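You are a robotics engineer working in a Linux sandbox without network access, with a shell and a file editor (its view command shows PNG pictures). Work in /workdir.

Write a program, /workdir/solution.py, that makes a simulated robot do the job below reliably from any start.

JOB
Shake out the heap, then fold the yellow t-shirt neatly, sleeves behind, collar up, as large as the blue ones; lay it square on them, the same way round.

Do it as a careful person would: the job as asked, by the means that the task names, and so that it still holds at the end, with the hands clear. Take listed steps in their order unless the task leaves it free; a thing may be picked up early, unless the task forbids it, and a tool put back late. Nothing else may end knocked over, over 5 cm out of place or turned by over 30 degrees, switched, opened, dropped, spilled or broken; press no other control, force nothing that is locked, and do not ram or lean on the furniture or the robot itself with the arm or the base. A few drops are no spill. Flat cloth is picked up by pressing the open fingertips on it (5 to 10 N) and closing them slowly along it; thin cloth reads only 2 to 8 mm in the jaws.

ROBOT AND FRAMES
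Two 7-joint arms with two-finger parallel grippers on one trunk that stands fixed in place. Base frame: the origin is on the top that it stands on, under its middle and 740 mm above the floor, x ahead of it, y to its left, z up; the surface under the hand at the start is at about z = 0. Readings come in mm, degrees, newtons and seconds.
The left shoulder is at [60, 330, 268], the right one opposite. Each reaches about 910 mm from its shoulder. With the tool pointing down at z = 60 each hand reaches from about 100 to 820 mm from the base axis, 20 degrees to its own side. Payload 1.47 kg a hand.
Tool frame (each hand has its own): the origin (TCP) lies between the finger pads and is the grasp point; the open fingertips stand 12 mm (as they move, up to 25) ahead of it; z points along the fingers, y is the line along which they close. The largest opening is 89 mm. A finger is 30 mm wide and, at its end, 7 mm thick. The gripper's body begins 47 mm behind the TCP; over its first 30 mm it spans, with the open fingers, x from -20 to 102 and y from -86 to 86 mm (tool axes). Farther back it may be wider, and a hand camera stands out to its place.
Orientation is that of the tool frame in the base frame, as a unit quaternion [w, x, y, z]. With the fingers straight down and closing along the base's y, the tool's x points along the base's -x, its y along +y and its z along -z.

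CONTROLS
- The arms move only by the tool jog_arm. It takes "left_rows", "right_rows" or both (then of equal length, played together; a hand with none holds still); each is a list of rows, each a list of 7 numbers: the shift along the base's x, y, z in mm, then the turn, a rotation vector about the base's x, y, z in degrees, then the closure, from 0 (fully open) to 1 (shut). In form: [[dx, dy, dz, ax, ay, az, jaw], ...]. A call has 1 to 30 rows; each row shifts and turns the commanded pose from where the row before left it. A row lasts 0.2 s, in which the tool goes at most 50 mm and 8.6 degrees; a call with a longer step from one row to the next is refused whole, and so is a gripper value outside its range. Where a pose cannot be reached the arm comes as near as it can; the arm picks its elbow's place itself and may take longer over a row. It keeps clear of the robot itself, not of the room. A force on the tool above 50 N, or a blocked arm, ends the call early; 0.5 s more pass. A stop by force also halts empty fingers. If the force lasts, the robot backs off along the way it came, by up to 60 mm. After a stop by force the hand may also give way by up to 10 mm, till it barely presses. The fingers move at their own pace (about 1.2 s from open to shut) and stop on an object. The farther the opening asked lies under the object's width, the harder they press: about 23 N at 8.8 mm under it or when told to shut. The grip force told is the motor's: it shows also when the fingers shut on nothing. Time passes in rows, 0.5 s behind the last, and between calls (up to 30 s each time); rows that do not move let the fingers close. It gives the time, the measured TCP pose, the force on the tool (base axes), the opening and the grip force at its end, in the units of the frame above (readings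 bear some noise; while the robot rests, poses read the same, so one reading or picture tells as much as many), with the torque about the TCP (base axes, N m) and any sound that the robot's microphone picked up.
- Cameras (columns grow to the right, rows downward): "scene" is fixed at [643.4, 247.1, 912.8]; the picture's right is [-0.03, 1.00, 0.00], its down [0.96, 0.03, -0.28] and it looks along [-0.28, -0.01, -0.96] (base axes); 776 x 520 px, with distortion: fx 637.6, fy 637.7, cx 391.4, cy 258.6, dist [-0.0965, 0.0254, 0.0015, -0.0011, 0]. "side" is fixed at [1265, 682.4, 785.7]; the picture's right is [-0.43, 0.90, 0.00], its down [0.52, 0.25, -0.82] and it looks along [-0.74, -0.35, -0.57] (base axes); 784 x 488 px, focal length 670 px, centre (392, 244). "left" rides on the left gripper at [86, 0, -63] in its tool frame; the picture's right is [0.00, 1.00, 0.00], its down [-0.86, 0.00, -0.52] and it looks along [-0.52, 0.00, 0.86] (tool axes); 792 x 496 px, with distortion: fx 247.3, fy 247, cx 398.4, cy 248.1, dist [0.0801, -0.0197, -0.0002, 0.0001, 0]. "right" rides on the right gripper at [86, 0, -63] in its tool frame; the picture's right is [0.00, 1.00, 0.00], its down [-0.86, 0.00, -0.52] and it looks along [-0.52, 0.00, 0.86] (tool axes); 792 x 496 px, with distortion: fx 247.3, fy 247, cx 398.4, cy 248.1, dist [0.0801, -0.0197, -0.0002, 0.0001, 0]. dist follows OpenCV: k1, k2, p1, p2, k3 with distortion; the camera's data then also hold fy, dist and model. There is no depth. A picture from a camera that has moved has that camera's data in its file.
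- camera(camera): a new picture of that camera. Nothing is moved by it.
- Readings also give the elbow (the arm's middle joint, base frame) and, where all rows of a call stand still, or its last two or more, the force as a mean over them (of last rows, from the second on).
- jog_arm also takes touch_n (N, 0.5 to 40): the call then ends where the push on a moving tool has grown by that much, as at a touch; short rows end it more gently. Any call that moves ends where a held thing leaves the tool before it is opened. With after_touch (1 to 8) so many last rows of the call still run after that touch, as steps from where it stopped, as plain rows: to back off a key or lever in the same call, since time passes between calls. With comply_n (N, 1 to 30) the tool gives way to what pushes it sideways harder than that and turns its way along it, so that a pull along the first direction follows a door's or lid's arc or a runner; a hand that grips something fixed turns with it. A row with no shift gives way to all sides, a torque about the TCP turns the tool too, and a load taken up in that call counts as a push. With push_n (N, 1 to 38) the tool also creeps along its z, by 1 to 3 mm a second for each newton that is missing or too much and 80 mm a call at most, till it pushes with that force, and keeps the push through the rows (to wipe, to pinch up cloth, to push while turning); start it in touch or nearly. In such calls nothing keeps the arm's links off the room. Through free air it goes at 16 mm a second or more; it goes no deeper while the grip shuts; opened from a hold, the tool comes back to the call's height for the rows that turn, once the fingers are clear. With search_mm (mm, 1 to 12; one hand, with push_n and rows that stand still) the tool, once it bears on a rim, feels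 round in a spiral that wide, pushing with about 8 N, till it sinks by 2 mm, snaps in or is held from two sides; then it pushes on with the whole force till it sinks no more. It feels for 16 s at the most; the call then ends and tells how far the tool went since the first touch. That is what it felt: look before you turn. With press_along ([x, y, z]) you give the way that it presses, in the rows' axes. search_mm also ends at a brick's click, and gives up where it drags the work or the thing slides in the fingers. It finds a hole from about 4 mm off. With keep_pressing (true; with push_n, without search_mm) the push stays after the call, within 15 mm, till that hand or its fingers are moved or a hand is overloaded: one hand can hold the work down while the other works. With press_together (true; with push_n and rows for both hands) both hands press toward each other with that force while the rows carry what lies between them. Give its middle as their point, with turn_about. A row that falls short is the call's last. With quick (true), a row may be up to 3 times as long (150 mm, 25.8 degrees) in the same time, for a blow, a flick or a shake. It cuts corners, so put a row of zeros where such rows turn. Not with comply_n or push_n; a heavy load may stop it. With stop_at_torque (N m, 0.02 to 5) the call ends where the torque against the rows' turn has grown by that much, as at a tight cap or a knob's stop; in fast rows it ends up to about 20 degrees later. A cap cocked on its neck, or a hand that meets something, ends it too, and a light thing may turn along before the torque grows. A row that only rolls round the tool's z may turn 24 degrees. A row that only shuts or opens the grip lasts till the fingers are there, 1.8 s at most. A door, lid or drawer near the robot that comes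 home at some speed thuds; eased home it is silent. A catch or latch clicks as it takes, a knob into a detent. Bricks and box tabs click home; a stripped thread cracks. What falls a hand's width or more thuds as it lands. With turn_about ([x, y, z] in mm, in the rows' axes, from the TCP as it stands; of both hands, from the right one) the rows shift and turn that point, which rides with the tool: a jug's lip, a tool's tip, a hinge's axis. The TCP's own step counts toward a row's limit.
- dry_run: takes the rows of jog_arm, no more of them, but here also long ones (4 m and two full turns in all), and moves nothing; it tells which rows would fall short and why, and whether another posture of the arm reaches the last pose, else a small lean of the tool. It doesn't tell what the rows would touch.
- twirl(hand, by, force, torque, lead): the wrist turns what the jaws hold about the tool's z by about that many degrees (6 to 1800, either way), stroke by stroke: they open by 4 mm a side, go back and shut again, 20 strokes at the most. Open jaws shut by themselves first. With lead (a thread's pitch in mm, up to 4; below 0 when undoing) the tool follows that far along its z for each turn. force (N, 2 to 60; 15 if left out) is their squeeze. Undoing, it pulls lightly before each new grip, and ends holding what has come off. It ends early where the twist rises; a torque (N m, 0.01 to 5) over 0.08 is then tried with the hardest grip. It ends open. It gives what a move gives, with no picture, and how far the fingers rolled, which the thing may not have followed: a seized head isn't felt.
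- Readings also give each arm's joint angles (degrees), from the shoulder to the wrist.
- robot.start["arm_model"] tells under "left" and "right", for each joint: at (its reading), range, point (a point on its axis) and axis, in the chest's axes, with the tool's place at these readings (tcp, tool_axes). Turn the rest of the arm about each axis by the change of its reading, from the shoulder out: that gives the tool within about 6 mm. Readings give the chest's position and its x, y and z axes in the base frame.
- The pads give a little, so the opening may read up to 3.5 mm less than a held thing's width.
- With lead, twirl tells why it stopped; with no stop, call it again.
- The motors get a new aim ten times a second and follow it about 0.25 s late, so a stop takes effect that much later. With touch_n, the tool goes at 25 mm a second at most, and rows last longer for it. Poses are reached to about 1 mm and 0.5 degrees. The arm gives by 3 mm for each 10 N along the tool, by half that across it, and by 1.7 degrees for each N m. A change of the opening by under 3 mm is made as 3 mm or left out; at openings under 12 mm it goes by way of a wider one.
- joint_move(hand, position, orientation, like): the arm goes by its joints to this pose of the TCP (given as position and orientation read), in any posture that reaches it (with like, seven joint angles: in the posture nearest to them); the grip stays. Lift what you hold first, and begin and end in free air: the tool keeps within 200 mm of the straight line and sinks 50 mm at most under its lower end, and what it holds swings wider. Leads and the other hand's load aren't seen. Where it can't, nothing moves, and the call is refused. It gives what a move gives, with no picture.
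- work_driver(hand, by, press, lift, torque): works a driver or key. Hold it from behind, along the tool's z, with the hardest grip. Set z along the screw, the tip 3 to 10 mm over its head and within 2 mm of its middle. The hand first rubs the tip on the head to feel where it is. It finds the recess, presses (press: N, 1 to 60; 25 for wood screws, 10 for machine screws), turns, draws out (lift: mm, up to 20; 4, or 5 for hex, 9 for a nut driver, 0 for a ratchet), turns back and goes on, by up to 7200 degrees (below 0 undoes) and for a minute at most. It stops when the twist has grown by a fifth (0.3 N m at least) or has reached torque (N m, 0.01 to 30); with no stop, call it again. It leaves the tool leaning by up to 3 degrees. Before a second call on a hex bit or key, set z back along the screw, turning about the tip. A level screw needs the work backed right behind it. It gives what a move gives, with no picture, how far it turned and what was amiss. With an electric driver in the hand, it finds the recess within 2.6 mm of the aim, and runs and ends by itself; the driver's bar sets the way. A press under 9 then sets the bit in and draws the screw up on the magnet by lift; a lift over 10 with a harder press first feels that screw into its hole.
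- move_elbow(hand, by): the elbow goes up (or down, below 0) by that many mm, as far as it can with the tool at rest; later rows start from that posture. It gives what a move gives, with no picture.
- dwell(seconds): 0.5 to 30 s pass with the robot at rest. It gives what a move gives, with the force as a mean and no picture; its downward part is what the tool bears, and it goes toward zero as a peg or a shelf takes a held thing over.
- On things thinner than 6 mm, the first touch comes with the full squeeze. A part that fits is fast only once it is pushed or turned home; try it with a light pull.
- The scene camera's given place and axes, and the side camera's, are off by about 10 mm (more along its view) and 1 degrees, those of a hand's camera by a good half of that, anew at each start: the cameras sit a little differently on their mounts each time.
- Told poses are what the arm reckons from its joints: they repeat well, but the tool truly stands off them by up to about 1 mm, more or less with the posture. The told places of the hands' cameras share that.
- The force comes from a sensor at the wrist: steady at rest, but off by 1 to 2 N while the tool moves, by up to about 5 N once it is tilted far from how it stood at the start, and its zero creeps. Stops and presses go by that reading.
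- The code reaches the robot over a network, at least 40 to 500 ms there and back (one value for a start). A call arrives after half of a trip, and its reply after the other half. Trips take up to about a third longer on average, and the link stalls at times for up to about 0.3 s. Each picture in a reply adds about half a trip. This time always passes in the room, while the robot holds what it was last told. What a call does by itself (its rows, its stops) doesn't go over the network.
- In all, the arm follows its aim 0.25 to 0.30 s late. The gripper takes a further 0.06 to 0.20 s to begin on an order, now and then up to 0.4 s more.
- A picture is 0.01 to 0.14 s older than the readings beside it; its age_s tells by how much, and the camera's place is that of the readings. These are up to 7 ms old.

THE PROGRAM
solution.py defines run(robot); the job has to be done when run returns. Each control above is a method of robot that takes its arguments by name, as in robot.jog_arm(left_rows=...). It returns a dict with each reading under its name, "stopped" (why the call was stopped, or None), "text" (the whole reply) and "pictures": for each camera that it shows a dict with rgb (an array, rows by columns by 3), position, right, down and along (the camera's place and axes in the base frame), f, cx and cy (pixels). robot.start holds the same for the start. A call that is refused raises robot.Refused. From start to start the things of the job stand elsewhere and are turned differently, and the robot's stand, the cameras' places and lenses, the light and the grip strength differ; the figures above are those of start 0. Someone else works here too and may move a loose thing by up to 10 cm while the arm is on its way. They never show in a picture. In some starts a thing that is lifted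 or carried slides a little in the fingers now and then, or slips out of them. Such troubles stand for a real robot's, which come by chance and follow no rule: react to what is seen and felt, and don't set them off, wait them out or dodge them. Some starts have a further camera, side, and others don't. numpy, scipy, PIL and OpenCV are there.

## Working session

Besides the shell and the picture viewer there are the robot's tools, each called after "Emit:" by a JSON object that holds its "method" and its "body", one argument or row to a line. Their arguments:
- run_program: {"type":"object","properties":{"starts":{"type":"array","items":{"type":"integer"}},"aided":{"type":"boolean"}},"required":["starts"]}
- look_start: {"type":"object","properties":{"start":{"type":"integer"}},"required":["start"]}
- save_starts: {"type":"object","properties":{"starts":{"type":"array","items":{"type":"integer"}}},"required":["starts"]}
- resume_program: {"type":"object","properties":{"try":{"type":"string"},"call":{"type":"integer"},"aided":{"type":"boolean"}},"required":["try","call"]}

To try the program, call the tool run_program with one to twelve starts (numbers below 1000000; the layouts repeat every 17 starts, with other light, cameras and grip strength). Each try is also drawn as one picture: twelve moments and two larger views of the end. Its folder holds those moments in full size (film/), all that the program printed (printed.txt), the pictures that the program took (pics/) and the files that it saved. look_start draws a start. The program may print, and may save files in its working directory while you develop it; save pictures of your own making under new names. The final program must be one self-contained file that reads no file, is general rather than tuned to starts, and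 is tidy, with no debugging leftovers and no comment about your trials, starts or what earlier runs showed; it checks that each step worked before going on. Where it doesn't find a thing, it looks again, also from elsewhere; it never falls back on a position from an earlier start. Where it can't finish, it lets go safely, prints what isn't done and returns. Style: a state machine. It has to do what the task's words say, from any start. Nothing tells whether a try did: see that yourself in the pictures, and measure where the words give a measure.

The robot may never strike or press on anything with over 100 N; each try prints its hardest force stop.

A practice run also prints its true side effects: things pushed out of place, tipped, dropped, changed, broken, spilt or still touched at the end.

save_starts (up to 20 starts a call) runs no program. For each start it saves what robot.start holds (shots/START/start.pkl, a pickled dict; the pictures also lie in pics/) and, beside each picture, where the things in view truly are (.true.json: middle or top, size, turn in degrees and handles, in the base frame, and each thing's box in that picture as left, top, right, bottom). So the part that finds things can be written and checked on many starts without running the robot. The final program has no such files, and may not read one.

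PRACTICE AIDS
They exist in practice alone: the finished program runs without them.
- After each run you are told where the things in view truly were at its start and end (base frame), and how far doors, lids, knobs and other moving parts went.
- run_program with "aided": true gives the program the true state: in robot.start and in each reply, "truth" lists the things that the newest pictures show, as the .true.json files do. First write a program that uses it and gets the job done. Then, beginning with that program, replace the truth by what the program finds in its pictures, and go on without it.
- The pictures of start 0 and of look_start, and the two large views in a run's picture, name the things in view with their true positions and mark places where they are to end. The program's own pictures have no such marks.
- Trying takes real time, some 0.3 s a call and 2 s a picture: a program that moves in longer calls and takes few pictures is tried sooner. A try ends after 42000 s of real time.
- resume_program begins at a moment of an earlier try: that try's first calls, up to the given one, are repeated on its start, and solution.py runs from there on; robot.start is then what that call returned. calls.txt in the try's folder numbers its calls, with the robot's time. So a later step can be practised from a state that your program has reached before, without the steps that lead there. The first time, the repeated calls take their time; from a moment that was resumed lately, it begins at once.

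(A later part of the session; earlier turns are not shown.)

View /tmp/m.jpg

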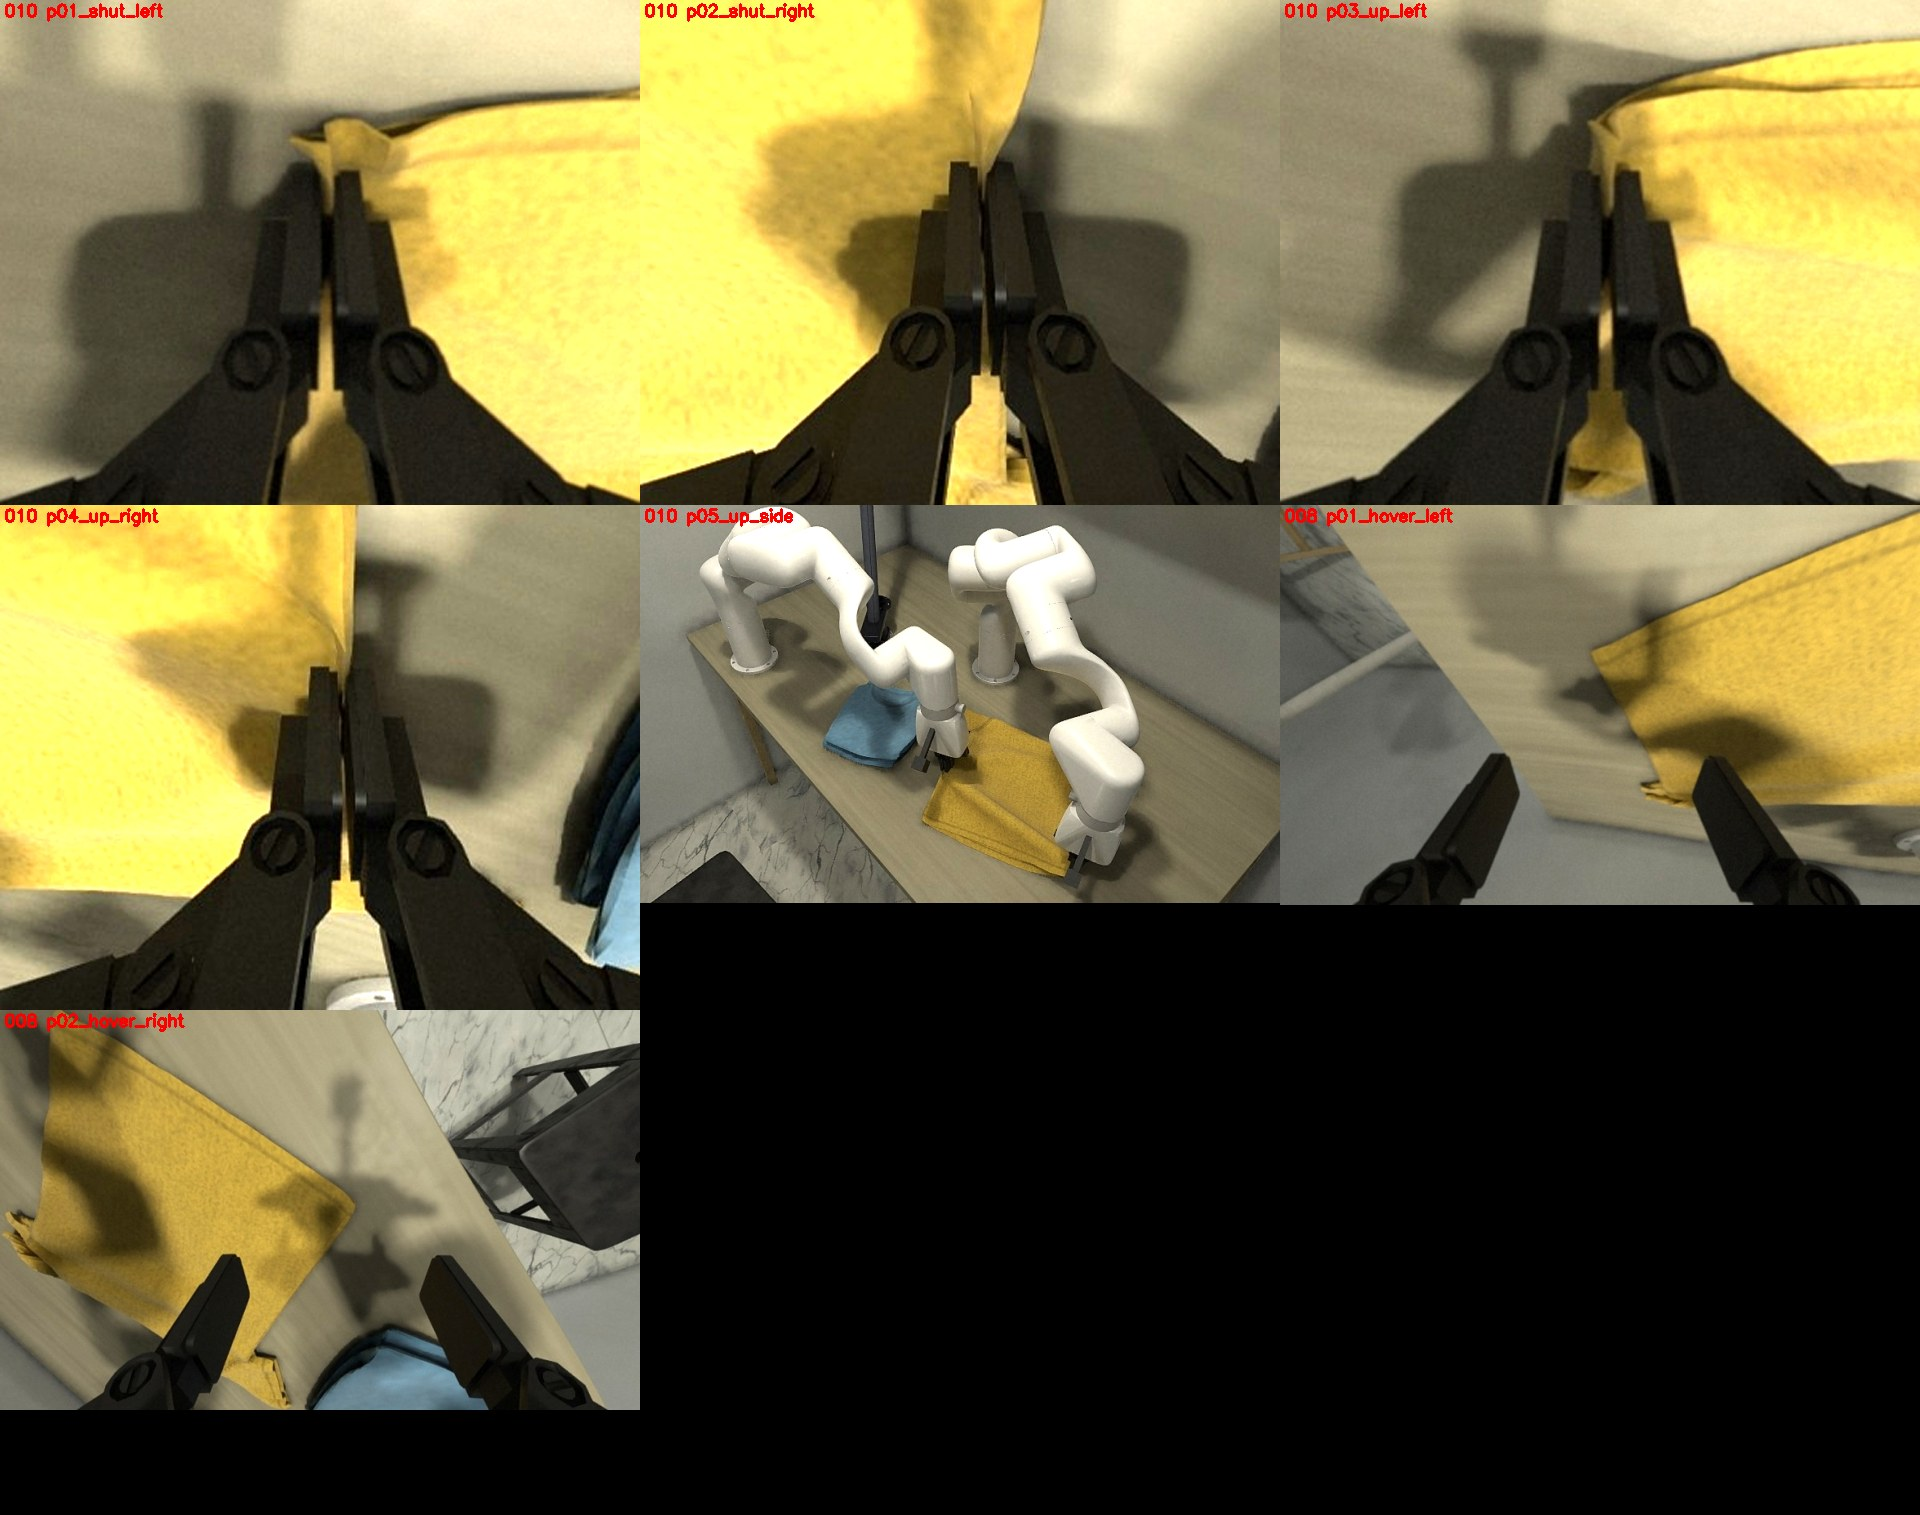

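```bash
cd /workdir; cat dev/piles.py | head -30; cat dev/spots.py | head -50; sed -n 1,60p dev/mock.py
```

```text
import sys,os; sys.path.insert(0,'/workdir/dev')
from lib import *
def pile_views():
    out=[]
    for run in sorted(glob.glob('/workdir/runs/006_start*')):
        i=int(run.split('start')[1]); arms=arms_of(start(i)); files=sorted(f for f in glob.glob(run+'/pics/*.png') if not os.path.basename(f).startswith('000')); k=0; now=start(i); L=list(recs(run+'/log.pkl'))
        blue=[t for n,a,r in L for t in r.get('truth') or [] if 'blue' in t['name']]
        for n,a,r in L:
            if n!='camera': now=r; continue
            f=files[k]; k+=1
            if k>3: break
            v=loadview(f); v.file=f; sp={h:arms[h].spheres(np.radians(now[h+'_joint angles'])[None])[0] for h in HANDS}
            def pose(h):
                w,x,yy,z=now[h+'_orientation']; return np.array(now[h+'_position']),Rotation.from_quat([x,yy,z,w]).as_matrix()
            v.blinds=np.concatenate([POLE_SPHERES]+[own_blinds(sp[h],*[pose(h)[0]+TIP*pose(h)[1][:,2],pose(h)[1]]) if h==a['camera'] else with_radii(sp[h],RADII+14) for h in HANDS])
            out.append((i,v,max(blue,key=lambda t:t['centre'][2]),{t['centre'][2]:(t['centre'][:2],t['yaw'],t['size']) for t in blue}))
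    return out
if __name__=='__main__':
    TIP=0; ims=[]
    for i,v,t,al in pile_views():
        print(i,v.position,al); up=heading(t['yaw']+90); side=np.cross(up,UP); g=np.arange(-150,150,1.4)
        cells=at_height(t['centre'],39)+g[None,:,None]*side-g[:,None,None]*up; im=cv2.remap(v.rgb,v.project(cells),None,cv2.INTER_CUBIC)[...,::-1].copy(); cv2.putText(im,str(i),(3,14),0,.5,(0,0,255),1); ims.append(im)
    while len(ims)%6: ims.append(ims[0]*0)
    cv2.imwrite('/tmp/m.jpg',np.vstack([np.hstack(ims[i:i+6]) for i in range(0,len(ims),6)]),[1,92])
import sys; sys.path.insert(0,'/workdir/dev')
from lib import *
from mock0 import Kin
PILES={2:(-211,99,50),3:(-262,231,44),4:(-268,172,38),5:(-237,176,20),6:(-201,173,65),7:(-189,150,49),9:(-164,121,61),10:(-172,147,35),12:(-227,122,50),13:(-271,166,27),16:(-295,261,60),15:(-250,-420,45)}
def true_pile(i):
    k=Kin(i); b=[t for t in k.truth if 'blue' in t['name']]
    if b and i%17 not in(15,): return Box(b[0]['centre'],b[0]['yaw']+90,(205,226),41.)
    x,y,a=PILES[i%17]; return Box([x,y,0],a,(205,226),41.)
def setup(i):
    k=Kin(i); room=k.room; room.pile=true_pile(i); T=[time.time()]; h=Handler(Body(k),room); size=np.array([208.,234.]); T+=[time.time()]
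    C=Carrier(h,size); T+=[time.time()]; S=Spots(h,C); T+=[time.time()]; S.T=np.diff(T); return k,h,C,S,size
def canvas(room,h):
    im=np.full((440,440,3),255,'u1'); px=lambda p:np.stack([220-p[...,1]/4.6,240-p[...,0]/4.6],-1).astype('i4')
    c=np.array([(room.end-a)*room.axes[0]+(room.wall-b)*room.axes[1] for a,b in((0,0),(1430,0),(1430,810),(0,810))]); cv2.fillPoly(im,[px(c)],(190,215,225)); cv2.line(im,px(c[0]),px(c[1]),(0,0,0),3)
    for p,r in h.posts: cv2.circle(im,px(p),int(r/4.6),(60,60,60),-1)
    cv2.fillPoly(im,[px(room.pile.corners())],(200,140,60)); cv2.circle(im,px(room.pile.at([0,100])),4,(90,40,0),-1); return im,px
def info(p): return p and {hd[0]:(round(float(x.strain),1),round(np.degrees(np.arccos(-x.frames[1][2,2])))) for hd,x in p[1].items()}
class HH: span,hang,width=300,450,340
if __name__=='__main__':
    ims=[]
    for i in map(int,sys.argv[1:]):
        k,h,C,S,size=setup(i); im,px=canvas(h.room,h)
        L={s:S.layings(HANDS,HH,lambda side:S.folding+1000*(side!=s))[0] for s in(1,-1)}; c,f,paths=min(L.values(),key=lambda l:l[0])
        print(i,S.T,{s:(round(l[0]),l[1].origin[:2].round().tolist(),int(l[1].angle),int(l[2]['left'][0,2])) for s,l in L.items()})
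        cv2.polylines(im,[px(f.at(pattern()[:len(pattern())//2])),px(f.at(pattern()[len(pattern())//2:]))],False,(0,140,220),2)
        for (held,tg),out in zip([side_fold(f,s,104) for s in(1,-1)]+[half_fold(f,234)],(f.side,-f.side,f.up)):
            t=time.time(); ways=h.hands_for([(Grip(a,out,FOLD_OPENING),b) for a,b in zip(held,tg)]); print('   fold %.0f'%fold_cost(h,held,tg).min(),info(h.plan_any([o for _,o in ways],fold_keys)),'%.0fs'%(time.time()-t),end='')
        print(); shirt=Box(f.at([0,117]),f.angle+180,size)
        for step in range(3):
            t=time.time()
            for n,(c,goal,options) in enumerate(C.moves(shirt)[:4]):
                p=h.plan_any(options,lambda *a:draw_keys(h.room,*a))
                if p: break
            print('   move',n,'%.1f'%c,info(p),'misfit %.0f'%C.misfit(goal),'%.0fs'%(time.time()-t),end='')
            if not p: break
            for x in p[1].values(): cv2.polylines(im,[px(x.positions[:-2])],False,(0,0,255) if len(p[1])==1 else (0,140,0),1)
            shirt=goal; cv2.polylines(im,[px(goal.corners())],True,(0,0,0),1)
            if C.misfit(goal)<15: break
        print(flush=True); cv2.putText(im,str(i),(5,20),0,.7,(0,0,0),2); ims.append(im)
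    while len(ims)%3: ims.append(ims[0]*0)
    cv2.imwrite('/tmp/m.jpg',np.vstack([np.hstack(ims[i:i+3]) for i in range(0,len(ims),3)]))
"""stand-in robot with the local cloth and drawn pictures"""
import sys; sys.path.insert(0,'/workdir/dev')
import acts,draw,gen,cloth,os
from lib import *
from mock0 import Kin,Refused
from spots import true_pile
def band():
    out=[]
    for front in(0,1):
        im=np.ones((500,560),'u1')
        for s in(1,-1): cv2.polylines(im,[(np.array(cloth.neckline(front))*[s,1]+[280,10]).round().astype('i4')],False,0,1)
        out.append(1-.25*(cv2.distanceTransform(im,cv2.DIST_L2,5)<14))
    return np.concatenate(out).astype('f4')
BAND=band()
class Mock(Kin):
    def __init__(s,i,seed=0,state='heap',slip=0.):
        super().__init__(i); s.rng=r=np.random.default_rng(seed+i); s.pile=s.room.pile=true_pile(i); s.slip=slip
        s.c=gen.Cloth(16.5,int(r.integers(20)),ell=r.uniform(11,15),mu=r.uniform(.4,.6),mug=.45,th=2.6,soft=.1); acts.heap(s.c,r)
        y=[t for t in s.truth if 'yellow' in t['name']]; at=np.array(y[0]['centre'])*[1,1,0]
        s.c.set(s.c.x[:,:3]-np.r_[s.c.x[:,:2].mean(0),0]+at); s.c.boxes([(s.pile.origin,np.array([s.pile.side,s.pile.up,UP]),[*(s.pile.size/2-12),29],12)])
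        s.err={k:(r.normal(size=3)*(6 if k=='scene' else 3.3),spin(r.normal(size=3)*np.radians(.6 if k=='scene' else .33))) for k in('scene',*HANDS)}
        s.held={}; s.lag={}; s.awake=False; s.sq={h:0. for h in HANDS}
    def tip(s,h): return [a[0] for a in s.arms[h].pose(s.q[h][None])]
    def reply(s,stopped=None):
        r=super().reply(stopped); r['truth']=[]
        for h in HANDS:
            p,R=s.tip(h); r[h+'_position']=(p-TIP*R[:,2]).tolist(); r[h+'_width']=max(s.w[h],3.5*(h in s.c.pins))
        return r
    def step(s,T):
        s.t+=T
        if not s.c.pins and s.c.speed<3 and not s.awake: return
        s.awake=False
        for _ in range(max(int(round(T/.05)),1)):
            for h in s.c.pins:
                p,R=s.tip(h); a=s.lag[h]; a[0]+=(p-a[0])*.38; a[1]+=(a[0]-a[1])*.38; a[2]=spin(.25*turn_between(a[2],R))@a[2]
                s.sq[h]+=(np.clip(1-s.w[h]/s.held[h],0,1)-s.sq[h])*.4
            s.c.advance(.05,{h:(s.lag[h][1],s.lag[h][2],s.sq[h]) for h in s.c.pins})
    def jog_arm(s,left_rows=None,right_rows=None,quick=False,push_n=None,touch_n=None,**k):
        rows={h:np.array(r) for h,r in(('left',left_rows),('right',right_rows)) if r is not None}; n=len(next(iter(rows.values())))
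        assert n<=30 and not(quick and push_n); cmd={h:s.tip(h) for h in rows}; stop=None
        def go(h):
            q,m=s.arms[h].follow(s.q[h][None],*cmd[h],4); s.q[h]=q[0]
            if m[0]>10: print('   MOCK miss',h,m)
        if push_n:
            for h in rows:
                p,R=cmd[h]; g=41.*(s.pile.outside(p)<0); z=s.c.layers(p)[0]; p[2]=g+max((z[0]-g)*.45 if len(z) else 0,3); go(h)
                s.c.grab(h,p.copy(),R,s.w[h]); s.held[h]=s.w[h]; s.lag[h]=[p.copy(),p.copy(),R]; s.sq[h]=0.
        for j in range(n):
            parts=4 if touch_n else 1
            for _ in range(parts):
                for h,r in rows.items():
                    assert norm(r[j,:3])<=50*(1+2*quick) and norm(r[j,3:6])<=8.6*(1+2*quick) and 0<=r[j,6]<=1,r[j]
                    p,R=cmd[h]; R2=spin(np.radians(r[j,3:6])/parts)@R; cmd[h]=[p+r[j,:3]/parts+TIP*(R2-R)[:,2],R2]; go(h); w=89*(1-r[j,6])
                    if h in s.c.pins and (w>s.w[h]+1 and w>20 or cmd[h][0][2]>60 and s.rng.random()<s.slip):
                        s.c.drop(h); s.awake=True
                        if w<5: stop='the held thing left the tool'
                    s.w[h]=w
                s.check('jog'); s.step(.1 if touch_n else .2)
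                if touch_n and len(s.c.pins)==2:
                    u=unit(cmd['left'][0]-cmd['right'][0])
```

```bash
cd /workdir; cat > /tmp/lay.py <<'E'
import sys; sys.path.insert(0,'/workdir/dev')
from spots import *
ims=[]
for i in range(17):
    k=Kin(i); room=k.room; room.pile=true_pile(i)
    class H: posts=[(np.zeros(3),46.)]+[(a.base,52.) for a in k.arms.values()]
    im,px=canvas(room,H)
    y=[t for t in k.truth if 'yellow' in t['name']]
    if y: cv2.circle(im,px(np.array(y[0]['centre'])),20,(0,200,230),-1)
    for a in k.arms.values(): cv2.circle(im,px(a.base),int(712/4.6),(0,160,0),1)
    cv2.putText(im,f'{i} {room.pile.origin[:2].astype(int)} {room.pile.angle:.0f}',(5,20),0,.6,(0,0,0),2); ims.append(cv2.resize(im,(330,330),interpolation=cv2.INTER_AREA))
ims.append(ims[0]*0)
cv2.imwrite('/tmp/m.jpg',np.vstack([np.hstack(ims[i:i+6]) for i in range(0,18,6)]))
E
python /tmp/lay.py
```

```text
(no output)
```

View /tmp/m.jpg

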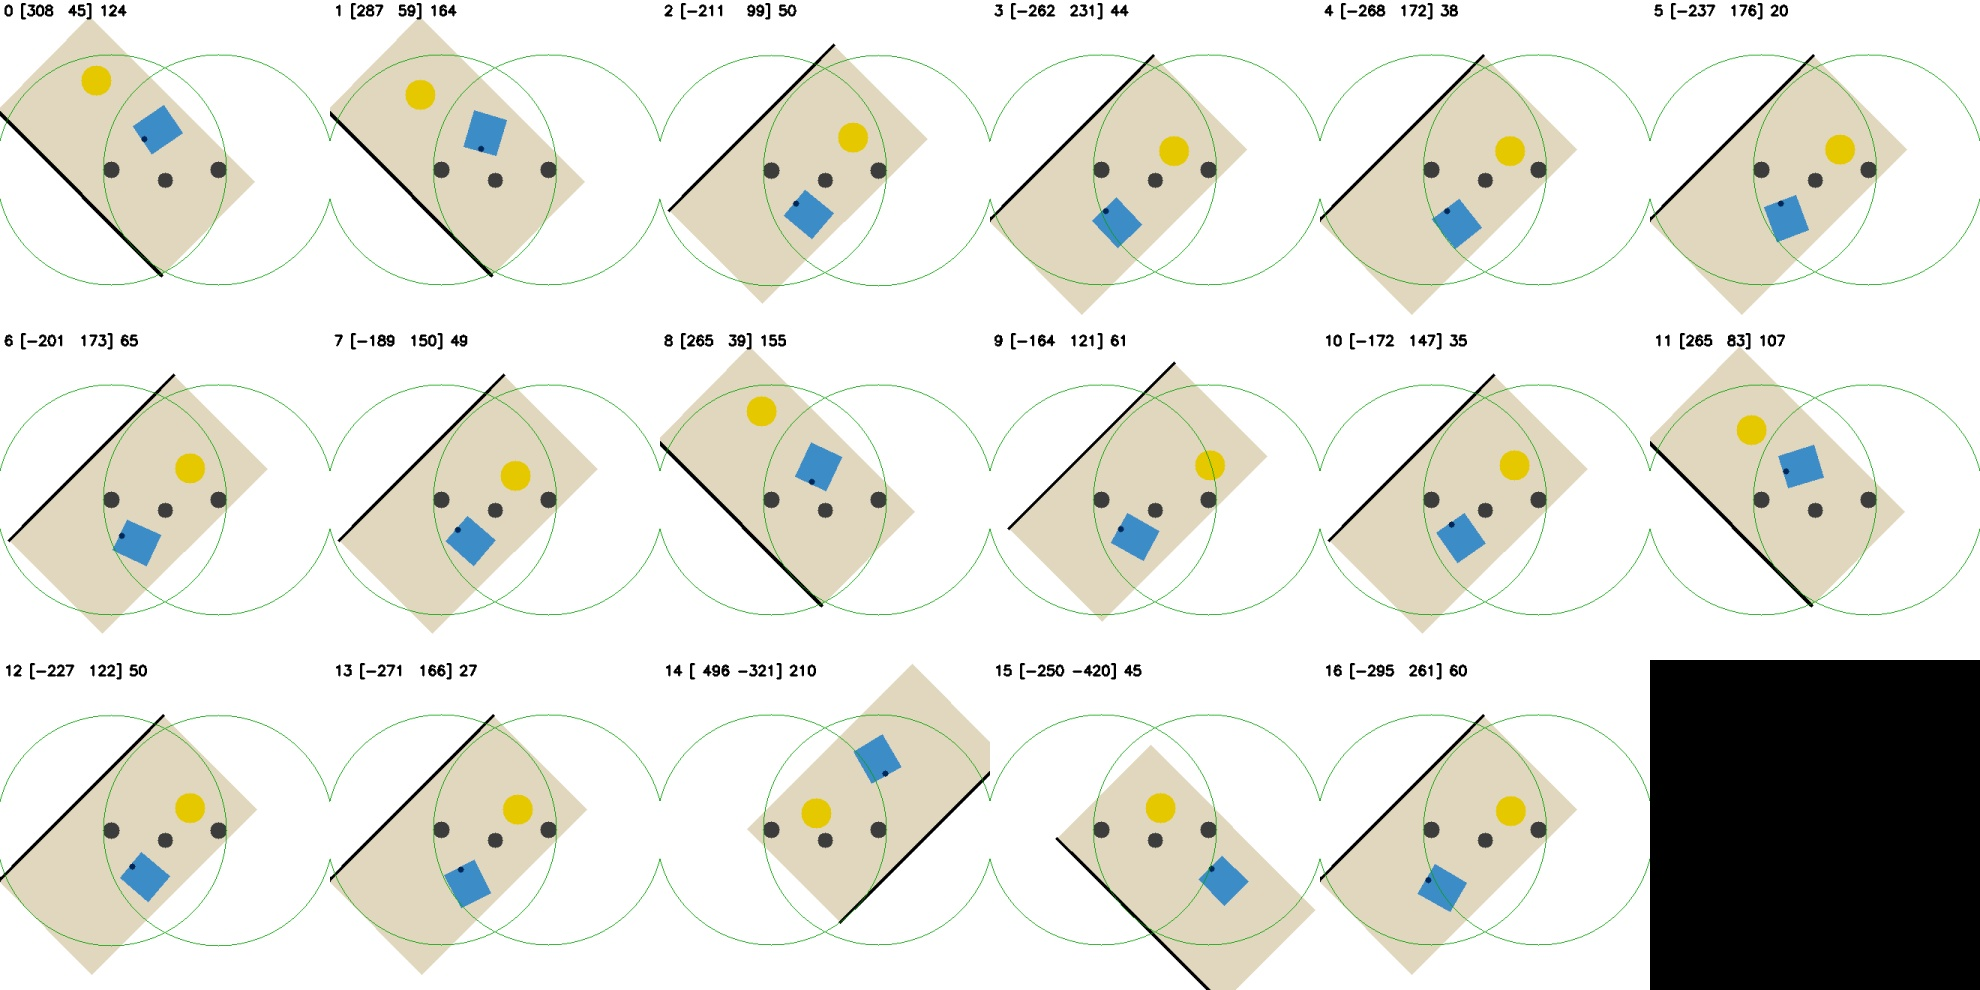

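```bash
cd /workdir; rm q/11.py; cat >> dev/lab.py <<'E'
def pinch2(L,spec,close=(0,),force=7,rest=3,refine=True):
    """spec: hand -> dict(at, out, opening, depth, skew, roll, pitch)"""
    hover={}
    for h,p in spec.items():
        p['axis']=heading(bearing(p['out'])+p.get('skew',0)); p['frame']=L.frame_for(h,p['axis'],p.get('roll',0),p.get('pitch',0)); p.setdefault('opening',30)
        hover[h]=(at_height(p['at'],p.get('z',0)+70),p['frame'])
    L.rows(spec).to(hover,240,{h:p['opening'] for h,p in spec.items()},2).play()
    near={}
    for h,p in spec.items():
        p['edge']=L.edge(h,p['at'],p['out']) if refine else p['at']; mid=p['edge']-p['out']*p.get('depth',10)
        near[h]=(at_height(mid,p.get('z',0)+p.get('above',9)+15*abs(np.sin(np.radians(p.get('pitch',0))))+20*abs(np.sin(np.radians(p.get('roll',0))))),p['frame'])
    L.rows(spec).to(near,150).play()
    r=L.rows(spec).rest(rest); n=len(close)
    for k,gap in enumerate(close):
        r.by({h:-p['axis']*(p['axis']@p['out'])*p['opening']/2*p.get('shift',.8)/n for h,p in spec.items()},opening=float(gap))
    r.play(push_n=force,press_along=[0,0,-1]); L.grip('shut')
def probe(L,spec,tag,**k):
    print('PROBE',tag,{h:{a:b for a,b in p.items() if a not in('at','out')} for h,p in spec.items()})
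    pinch2(L,spec,**k); L.rows(spec).by(35*UP,180).play(); L.grip('up'); L.snap(tag,spec)
    L.rows(spec).by({h:-32*UP+p['out']*12 for h,p in spec.items()},180).by(0*UP,opening=30.).by(40*UP).play()
E
cat > q/12.py <<'E'
L=Lab(robot,1)
def l(up,**k): return dict(at=F1.at([172,up]),out=F1.side,**k)
def r(up,**k): return dict(at=F1.at([-176,up]),out=-F1.side,**k)
probe(L,{'left':l(20),'right':r(230,skew=88)},'a')
probe(L,{'left':l(90,roll=-5),'right':r(160,roll=14)},'b')
probe(L,{'left':l(160,pitch=35),'right':r(90,roll=25)},'c')
probe(L,{'left':l(225,skew=45),'right':r(20,roll=8,opening=22,depth=6)},'d')
L.rows().by(150*UP,240,89.).play(); v=L.snap('end'); L.chart('end',v,F1.at([0,130]),260)
E
```

```text
(no output)
```

Emit:
{"method": "resume_program", "body": {
  "try": "007_start1",
  "call": 102
}}

```text
start 1: the program ran to its end; ended at 275 s after 39 calls; force stops 0; side effects: none; picture: runs/011_start1/film.png
truly, at the start (base frame, mm): yellow t-shirt middle [520.0, 458.0, 35.0], its own corners (two of the hem, then the upper outer ends) [[588.0, 416.0, 2.0], [509.0, 435.0, 1.0], [551.0, 553.0, 1.0], [539.0, 365.0, 3.0]], the middle of its top edge [462.0, 547.0, 2.0], 18% lying open; folded blue t-shirt middle [287.0, 59.0, 31.0], turned 74.0 degrees; folded blue t-shirt middle [288.0, 55.0, 10.0], turned 71.0 degrees
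truly, at the end (base frame, mm): yellow t-shirt middle [420.0, 403.0, 7.0], its own corners (two of the hem, then the upper outer ends) [[691.0, 485.0, 10.0], [548.0, 169.0, 2.0], [204.0, 207.0, 4.0], [399.0, 639.0, 4.0]], the middle of its top edge [375.0, 391.0, 2.0], 70% lying open; folded blue t-shirt middle [287.0, 59.0, 31.0], turned 74.0 degrees; folded blue t-shirt middle [288.0, 55.0, 10.0], turned 71.0 degrees

  GRIP up l w2.6 g23 z35.6 f[0. 0. 0.] r w2.6 g23 z39.8 f[-0.2  0.6  0.2]
16 camera left  | think 0.0 real 4/250 t 249.4(+0.0) 
17 camera right  | think 0.0 real 6/255 t 249.4(+0.0) 
18 jog_arm 3  | think 0.0 real 35/291 t 251.9(+2.5)  l[602, 509, 69] w29.4 f0 r[410, 222, 72] w30.4 f0
PROBE c {'left': {'pitch': 35}, 'right': {'roll': 25}}
19 jog_arm 5  | think 0.0 real 5/296 t 253.6(+1.7)  l[533, 559, 91] w29.4 f1 r[474, 196, 92] w30.4 f0
20 camera left  | think 0.0 real 1/297 t 253.6(+0.0) 
  edge left -9.5
21 camera right  | think 0.0 real 2/299 t 253.6(+0.0) 
  edge right 17.5
22 jog_arm 2  | think 0.0 real 6/305 t 255.2(+1.6)  l[524, 541, 37] w29.4 f1 r[472, 188, 40] w30.4 f0
23 jog_arm 4 push | think 0.0 real 47/352 t 257.2(+2.0)  l[521, 531, 31] w2.9 f8 r[476, 200, 31] w1.9 f1
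  GRIP shut l w2.9 g5 z10.2 f[-1.  -1.9  8.1] r w1.9 g23 z8.6 f[-0.3  0.5  0.5]
24 jog_arm 1  | think 0.0 real 31/383 t 258.3(+1.1)  l[519, 530, 60] w2.6 f1 r[476, 200, 66] w1.9 f0
  GRIP up l w2.6 g4 z40.0 f[ 0.1 -0.1 -0.9] r w1.9 g22 z43.3 f[-0.1  0.3 -0.1]
25 camera left  | think 0.0 real 6/389 t 258.3(+0.0) 
26 camera right  | think 0.0 real 8/397 t 258.3(+0.0) 
27 jog_arm 3  | think 0.0 real 48/445 t 261.4(+3.1)  l[525, 542, 69] w29.4 f1 r[472, 188, 73] w30.1 f0
PROBE d {'left': {'skew': 45}, 'right': {'roll': 8, 'opening': 22, 'depth': 6}}
28 jog_arm 7  | think 0.0 real 9/454 t 264.4(+3.0)  l[484, 577, 95] w29.4 f1 r[540, 176, 96] w23.0 f0
29 camera left  | think 0.0 real 2/456 t 264.4(+0.0) 
  edge left -6.0
30 camera right  | think 0.0 real 2/458 t 264.4(+0.0) 
  edge right 20.0
31 jog_arm 3  | think 0.0 real 11/469 t 266.2(+1.8)  l[480, 564, 34] w29.4 f0 r[536, 163, 37] w23.0 f0
32 jog_arm 4 push | think 0.0 real 51/520 t 268.2(+2.0)  l[484, 557, 27] w3.2 f7 r[540, 171, 27] w0.0 f1
  GRIP shut l w3.2 g23 z2.1 f[ 0.5 -0.5  7.2] r w0.0 g18 z2.2 f[-0.6  0.   0.2]
33 jog_arm 1  | think 0.0 real 46/566 t 269.9(+1.7)  l[482, 557, 58] w3.2 f0 r[539, 171, 60] w0.0 f1
  GRIP up l w3.2 g23 z33.3 f[ 0.3 -0.1  0.3] r w0.0 g18 z35.5 f[-0.3  0.3 -0.6]
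34 camera left  | think 0.0 real 5/571 t 269.9(+0.0) 
35 camera right  | think 0.0 real 7/578 t 269.9(+0.0) 
36 jog_arm 3  | think 0.0 real 46/624 t 272.6(+2.7)  l[487, 567, 67] w30.1 f1 r[535, 160, 69] w30.1 f0
37 jog_arm 4  | think 0.0 real 5/630 t 274.2(+1.6)  l[487, 567, 217] w89.0 f0 r[535, 159, 219] w89.0 f0
38 camera left  | think 0.0 real 2/632 t 274.2(+0.0) 
39 camera right  | think 0.0 real 2/634 t 274.2(+0.0) 
END 06:01:47
```

```bash
cd /workdir; python dev/ms.py 4 480 '011*/p0[1-8]*.jpg:250,200,550,440' '011*/c*.jpg'
```

```text
(no output)
```

View /tmp/m.jpg

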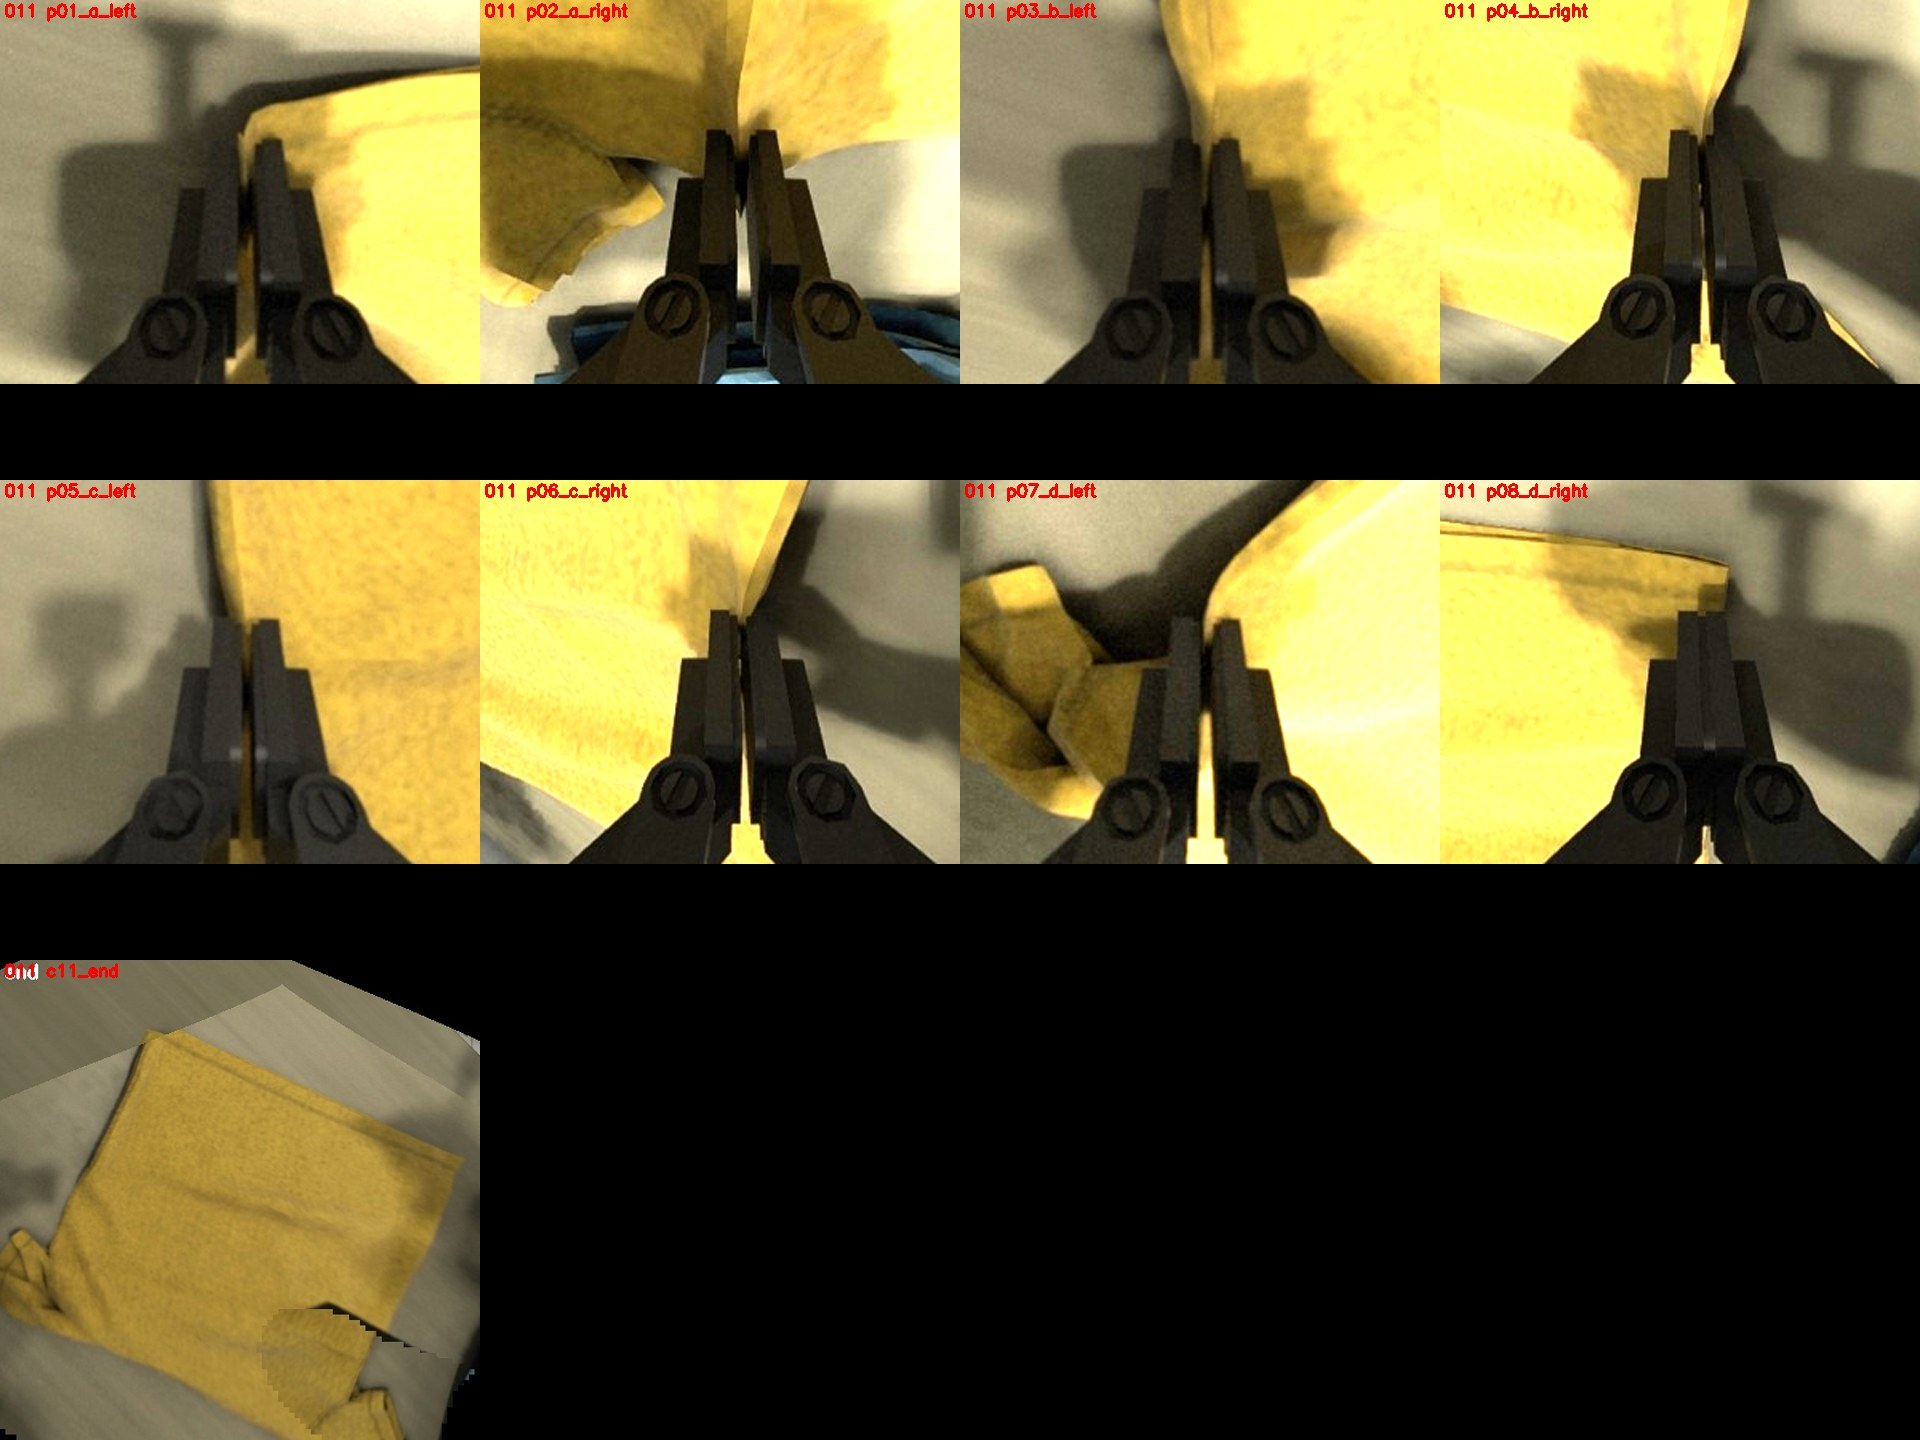

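```bash
cd /workdir; grep "GRIP\|PROBE\|edge\|push" runs/011_start1/printed.txt | cut -c1-150
```

```text
PROBE a {'left': {}, 'right': {'skew': 88}}
  edge left -2.0
  edge right 2.0
5 jog_arm 4 push | think 0.0 real 40/58 t 236.4(+2.2)  l[667, 478, 27] w4.5 f8 r[353, 268, 27] w3.8 f6
  GRIP shut l w4.5 g6 z2.0 f[-0.3 -1.3  7.4] r w3.8 g16 z1.8 f[-0.1  0.2  6.3]
  GRIP up l w3.8 g6 z33.0 f[ 0.  -0.3  0.3] r w3.8 g23 z31.4 f[-0.3 -0.1 -0.5]
PROBE b {'left': {'roll': -5}, 'right': {'roll': 14}}
  edge left -7.5
  edge right 13.5
14 jog_arm 4 push | think 0.0 real 29/226 t 248.4(+2.0)  l[599, 499, 28] w2.6 f4 r[414, 235, 30] w2.6 f2
  GRIP shut l w2.6 g24 z2.9 f[-0.2  0.2  3.5] r w2.6 g23 z5.7 f[0.4 0.6 2. ]
  GRIP up l w2.6 g23 z35.6 f[0. 0. 0.] r w2.6 g23 z39.8 f[-0.2  0.6  0.2]
PROBE c {'left': {'pitch': 35}, 'right': {'roll': 25}}
  edge left -9.5
  edge right 17.5
23 jog_arm 4 push | think 0.0 real 47/352 t 257.2(+2.0)  l[521, 531, 31] w2.9 f8 r[476, 200, 31] w1.9 f1
  GRIP shut l w2.9 g5 z10.2 f[-1.  -1.9  8.1] r w1.9 g23 z8.6 f[-0.3  0.5  0.5]
  GRIP up l w2.6 g4 z40.0 f[ 0.1 -0.1 -0.9] r w1.9 g22 z43.3 f[-0.1  0.3 -0.1]
PROBE d {'left': {'skew': 45}, 'right': {'roll': 8, 'opening': 22, 'depth': 6}}
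  edge left -6.0
  edge right 20.0
32 jog_arm 4 push | think 0.0 real 51/520 t 268.2(+2.0)  l[484, 557, 27] w3.2 f7 r[540, 171, 27] w0.0 f1
  GRIP shut l w3.2 g23 z2.1 f[ 0.5 -0.5  7.2] r w0.0 g18 z2.2 f[-0.6  0.   0.2]
  GRIP up l w3.2 g23 z33.3 f[ 0.3 -0.1  0.3] r w0.0 g18 z35.5 f[-0.3  0.3 -0.6]
```

```bash
cd /workdir; cat > /tmp/f.py <<'E'
import sys; sys.path.insert(0,'/workdir/dev')
from lib import *
from pm import mont
items=[]
for i in range(0,24):
  for h in HANDS[i%2:i%2+1]:
    s=start(i); p=s['pictures'][h]; v=View(p)
    # pinhole resample
    u,w=np.meshgrid(np.linspace(-.8,.8,480),np.linspace(0,.8,240)); im=cv2.remap(v.rgb,v.pixels(np.stack([u,w,0*u+1],-1)*100),None,cv2.INTER_CUBIC)[...,::-1].copy()
    for sd in(-1,1):
        for x,y,z in((15,44.4,12),(-15,44.4,12),(15,51.4,12),(-15,51.4,12)):
            c=(np.array([x,sd*y,z-TIP])-CAMERA_PLACE)@CAMERA_AXES.T; cv2.circle(im,(int((c[0]/c[2]+.8)*300),int(c[1]/c[2]*300)),1,(0,0,255),-1)
    items.append((im,f'{i} {h} {s[h+"_width"]} f{p["f"]:.0f}'))
mont(items,4,480)
E
python /tmp/f.py
```

```text
(no output)
```

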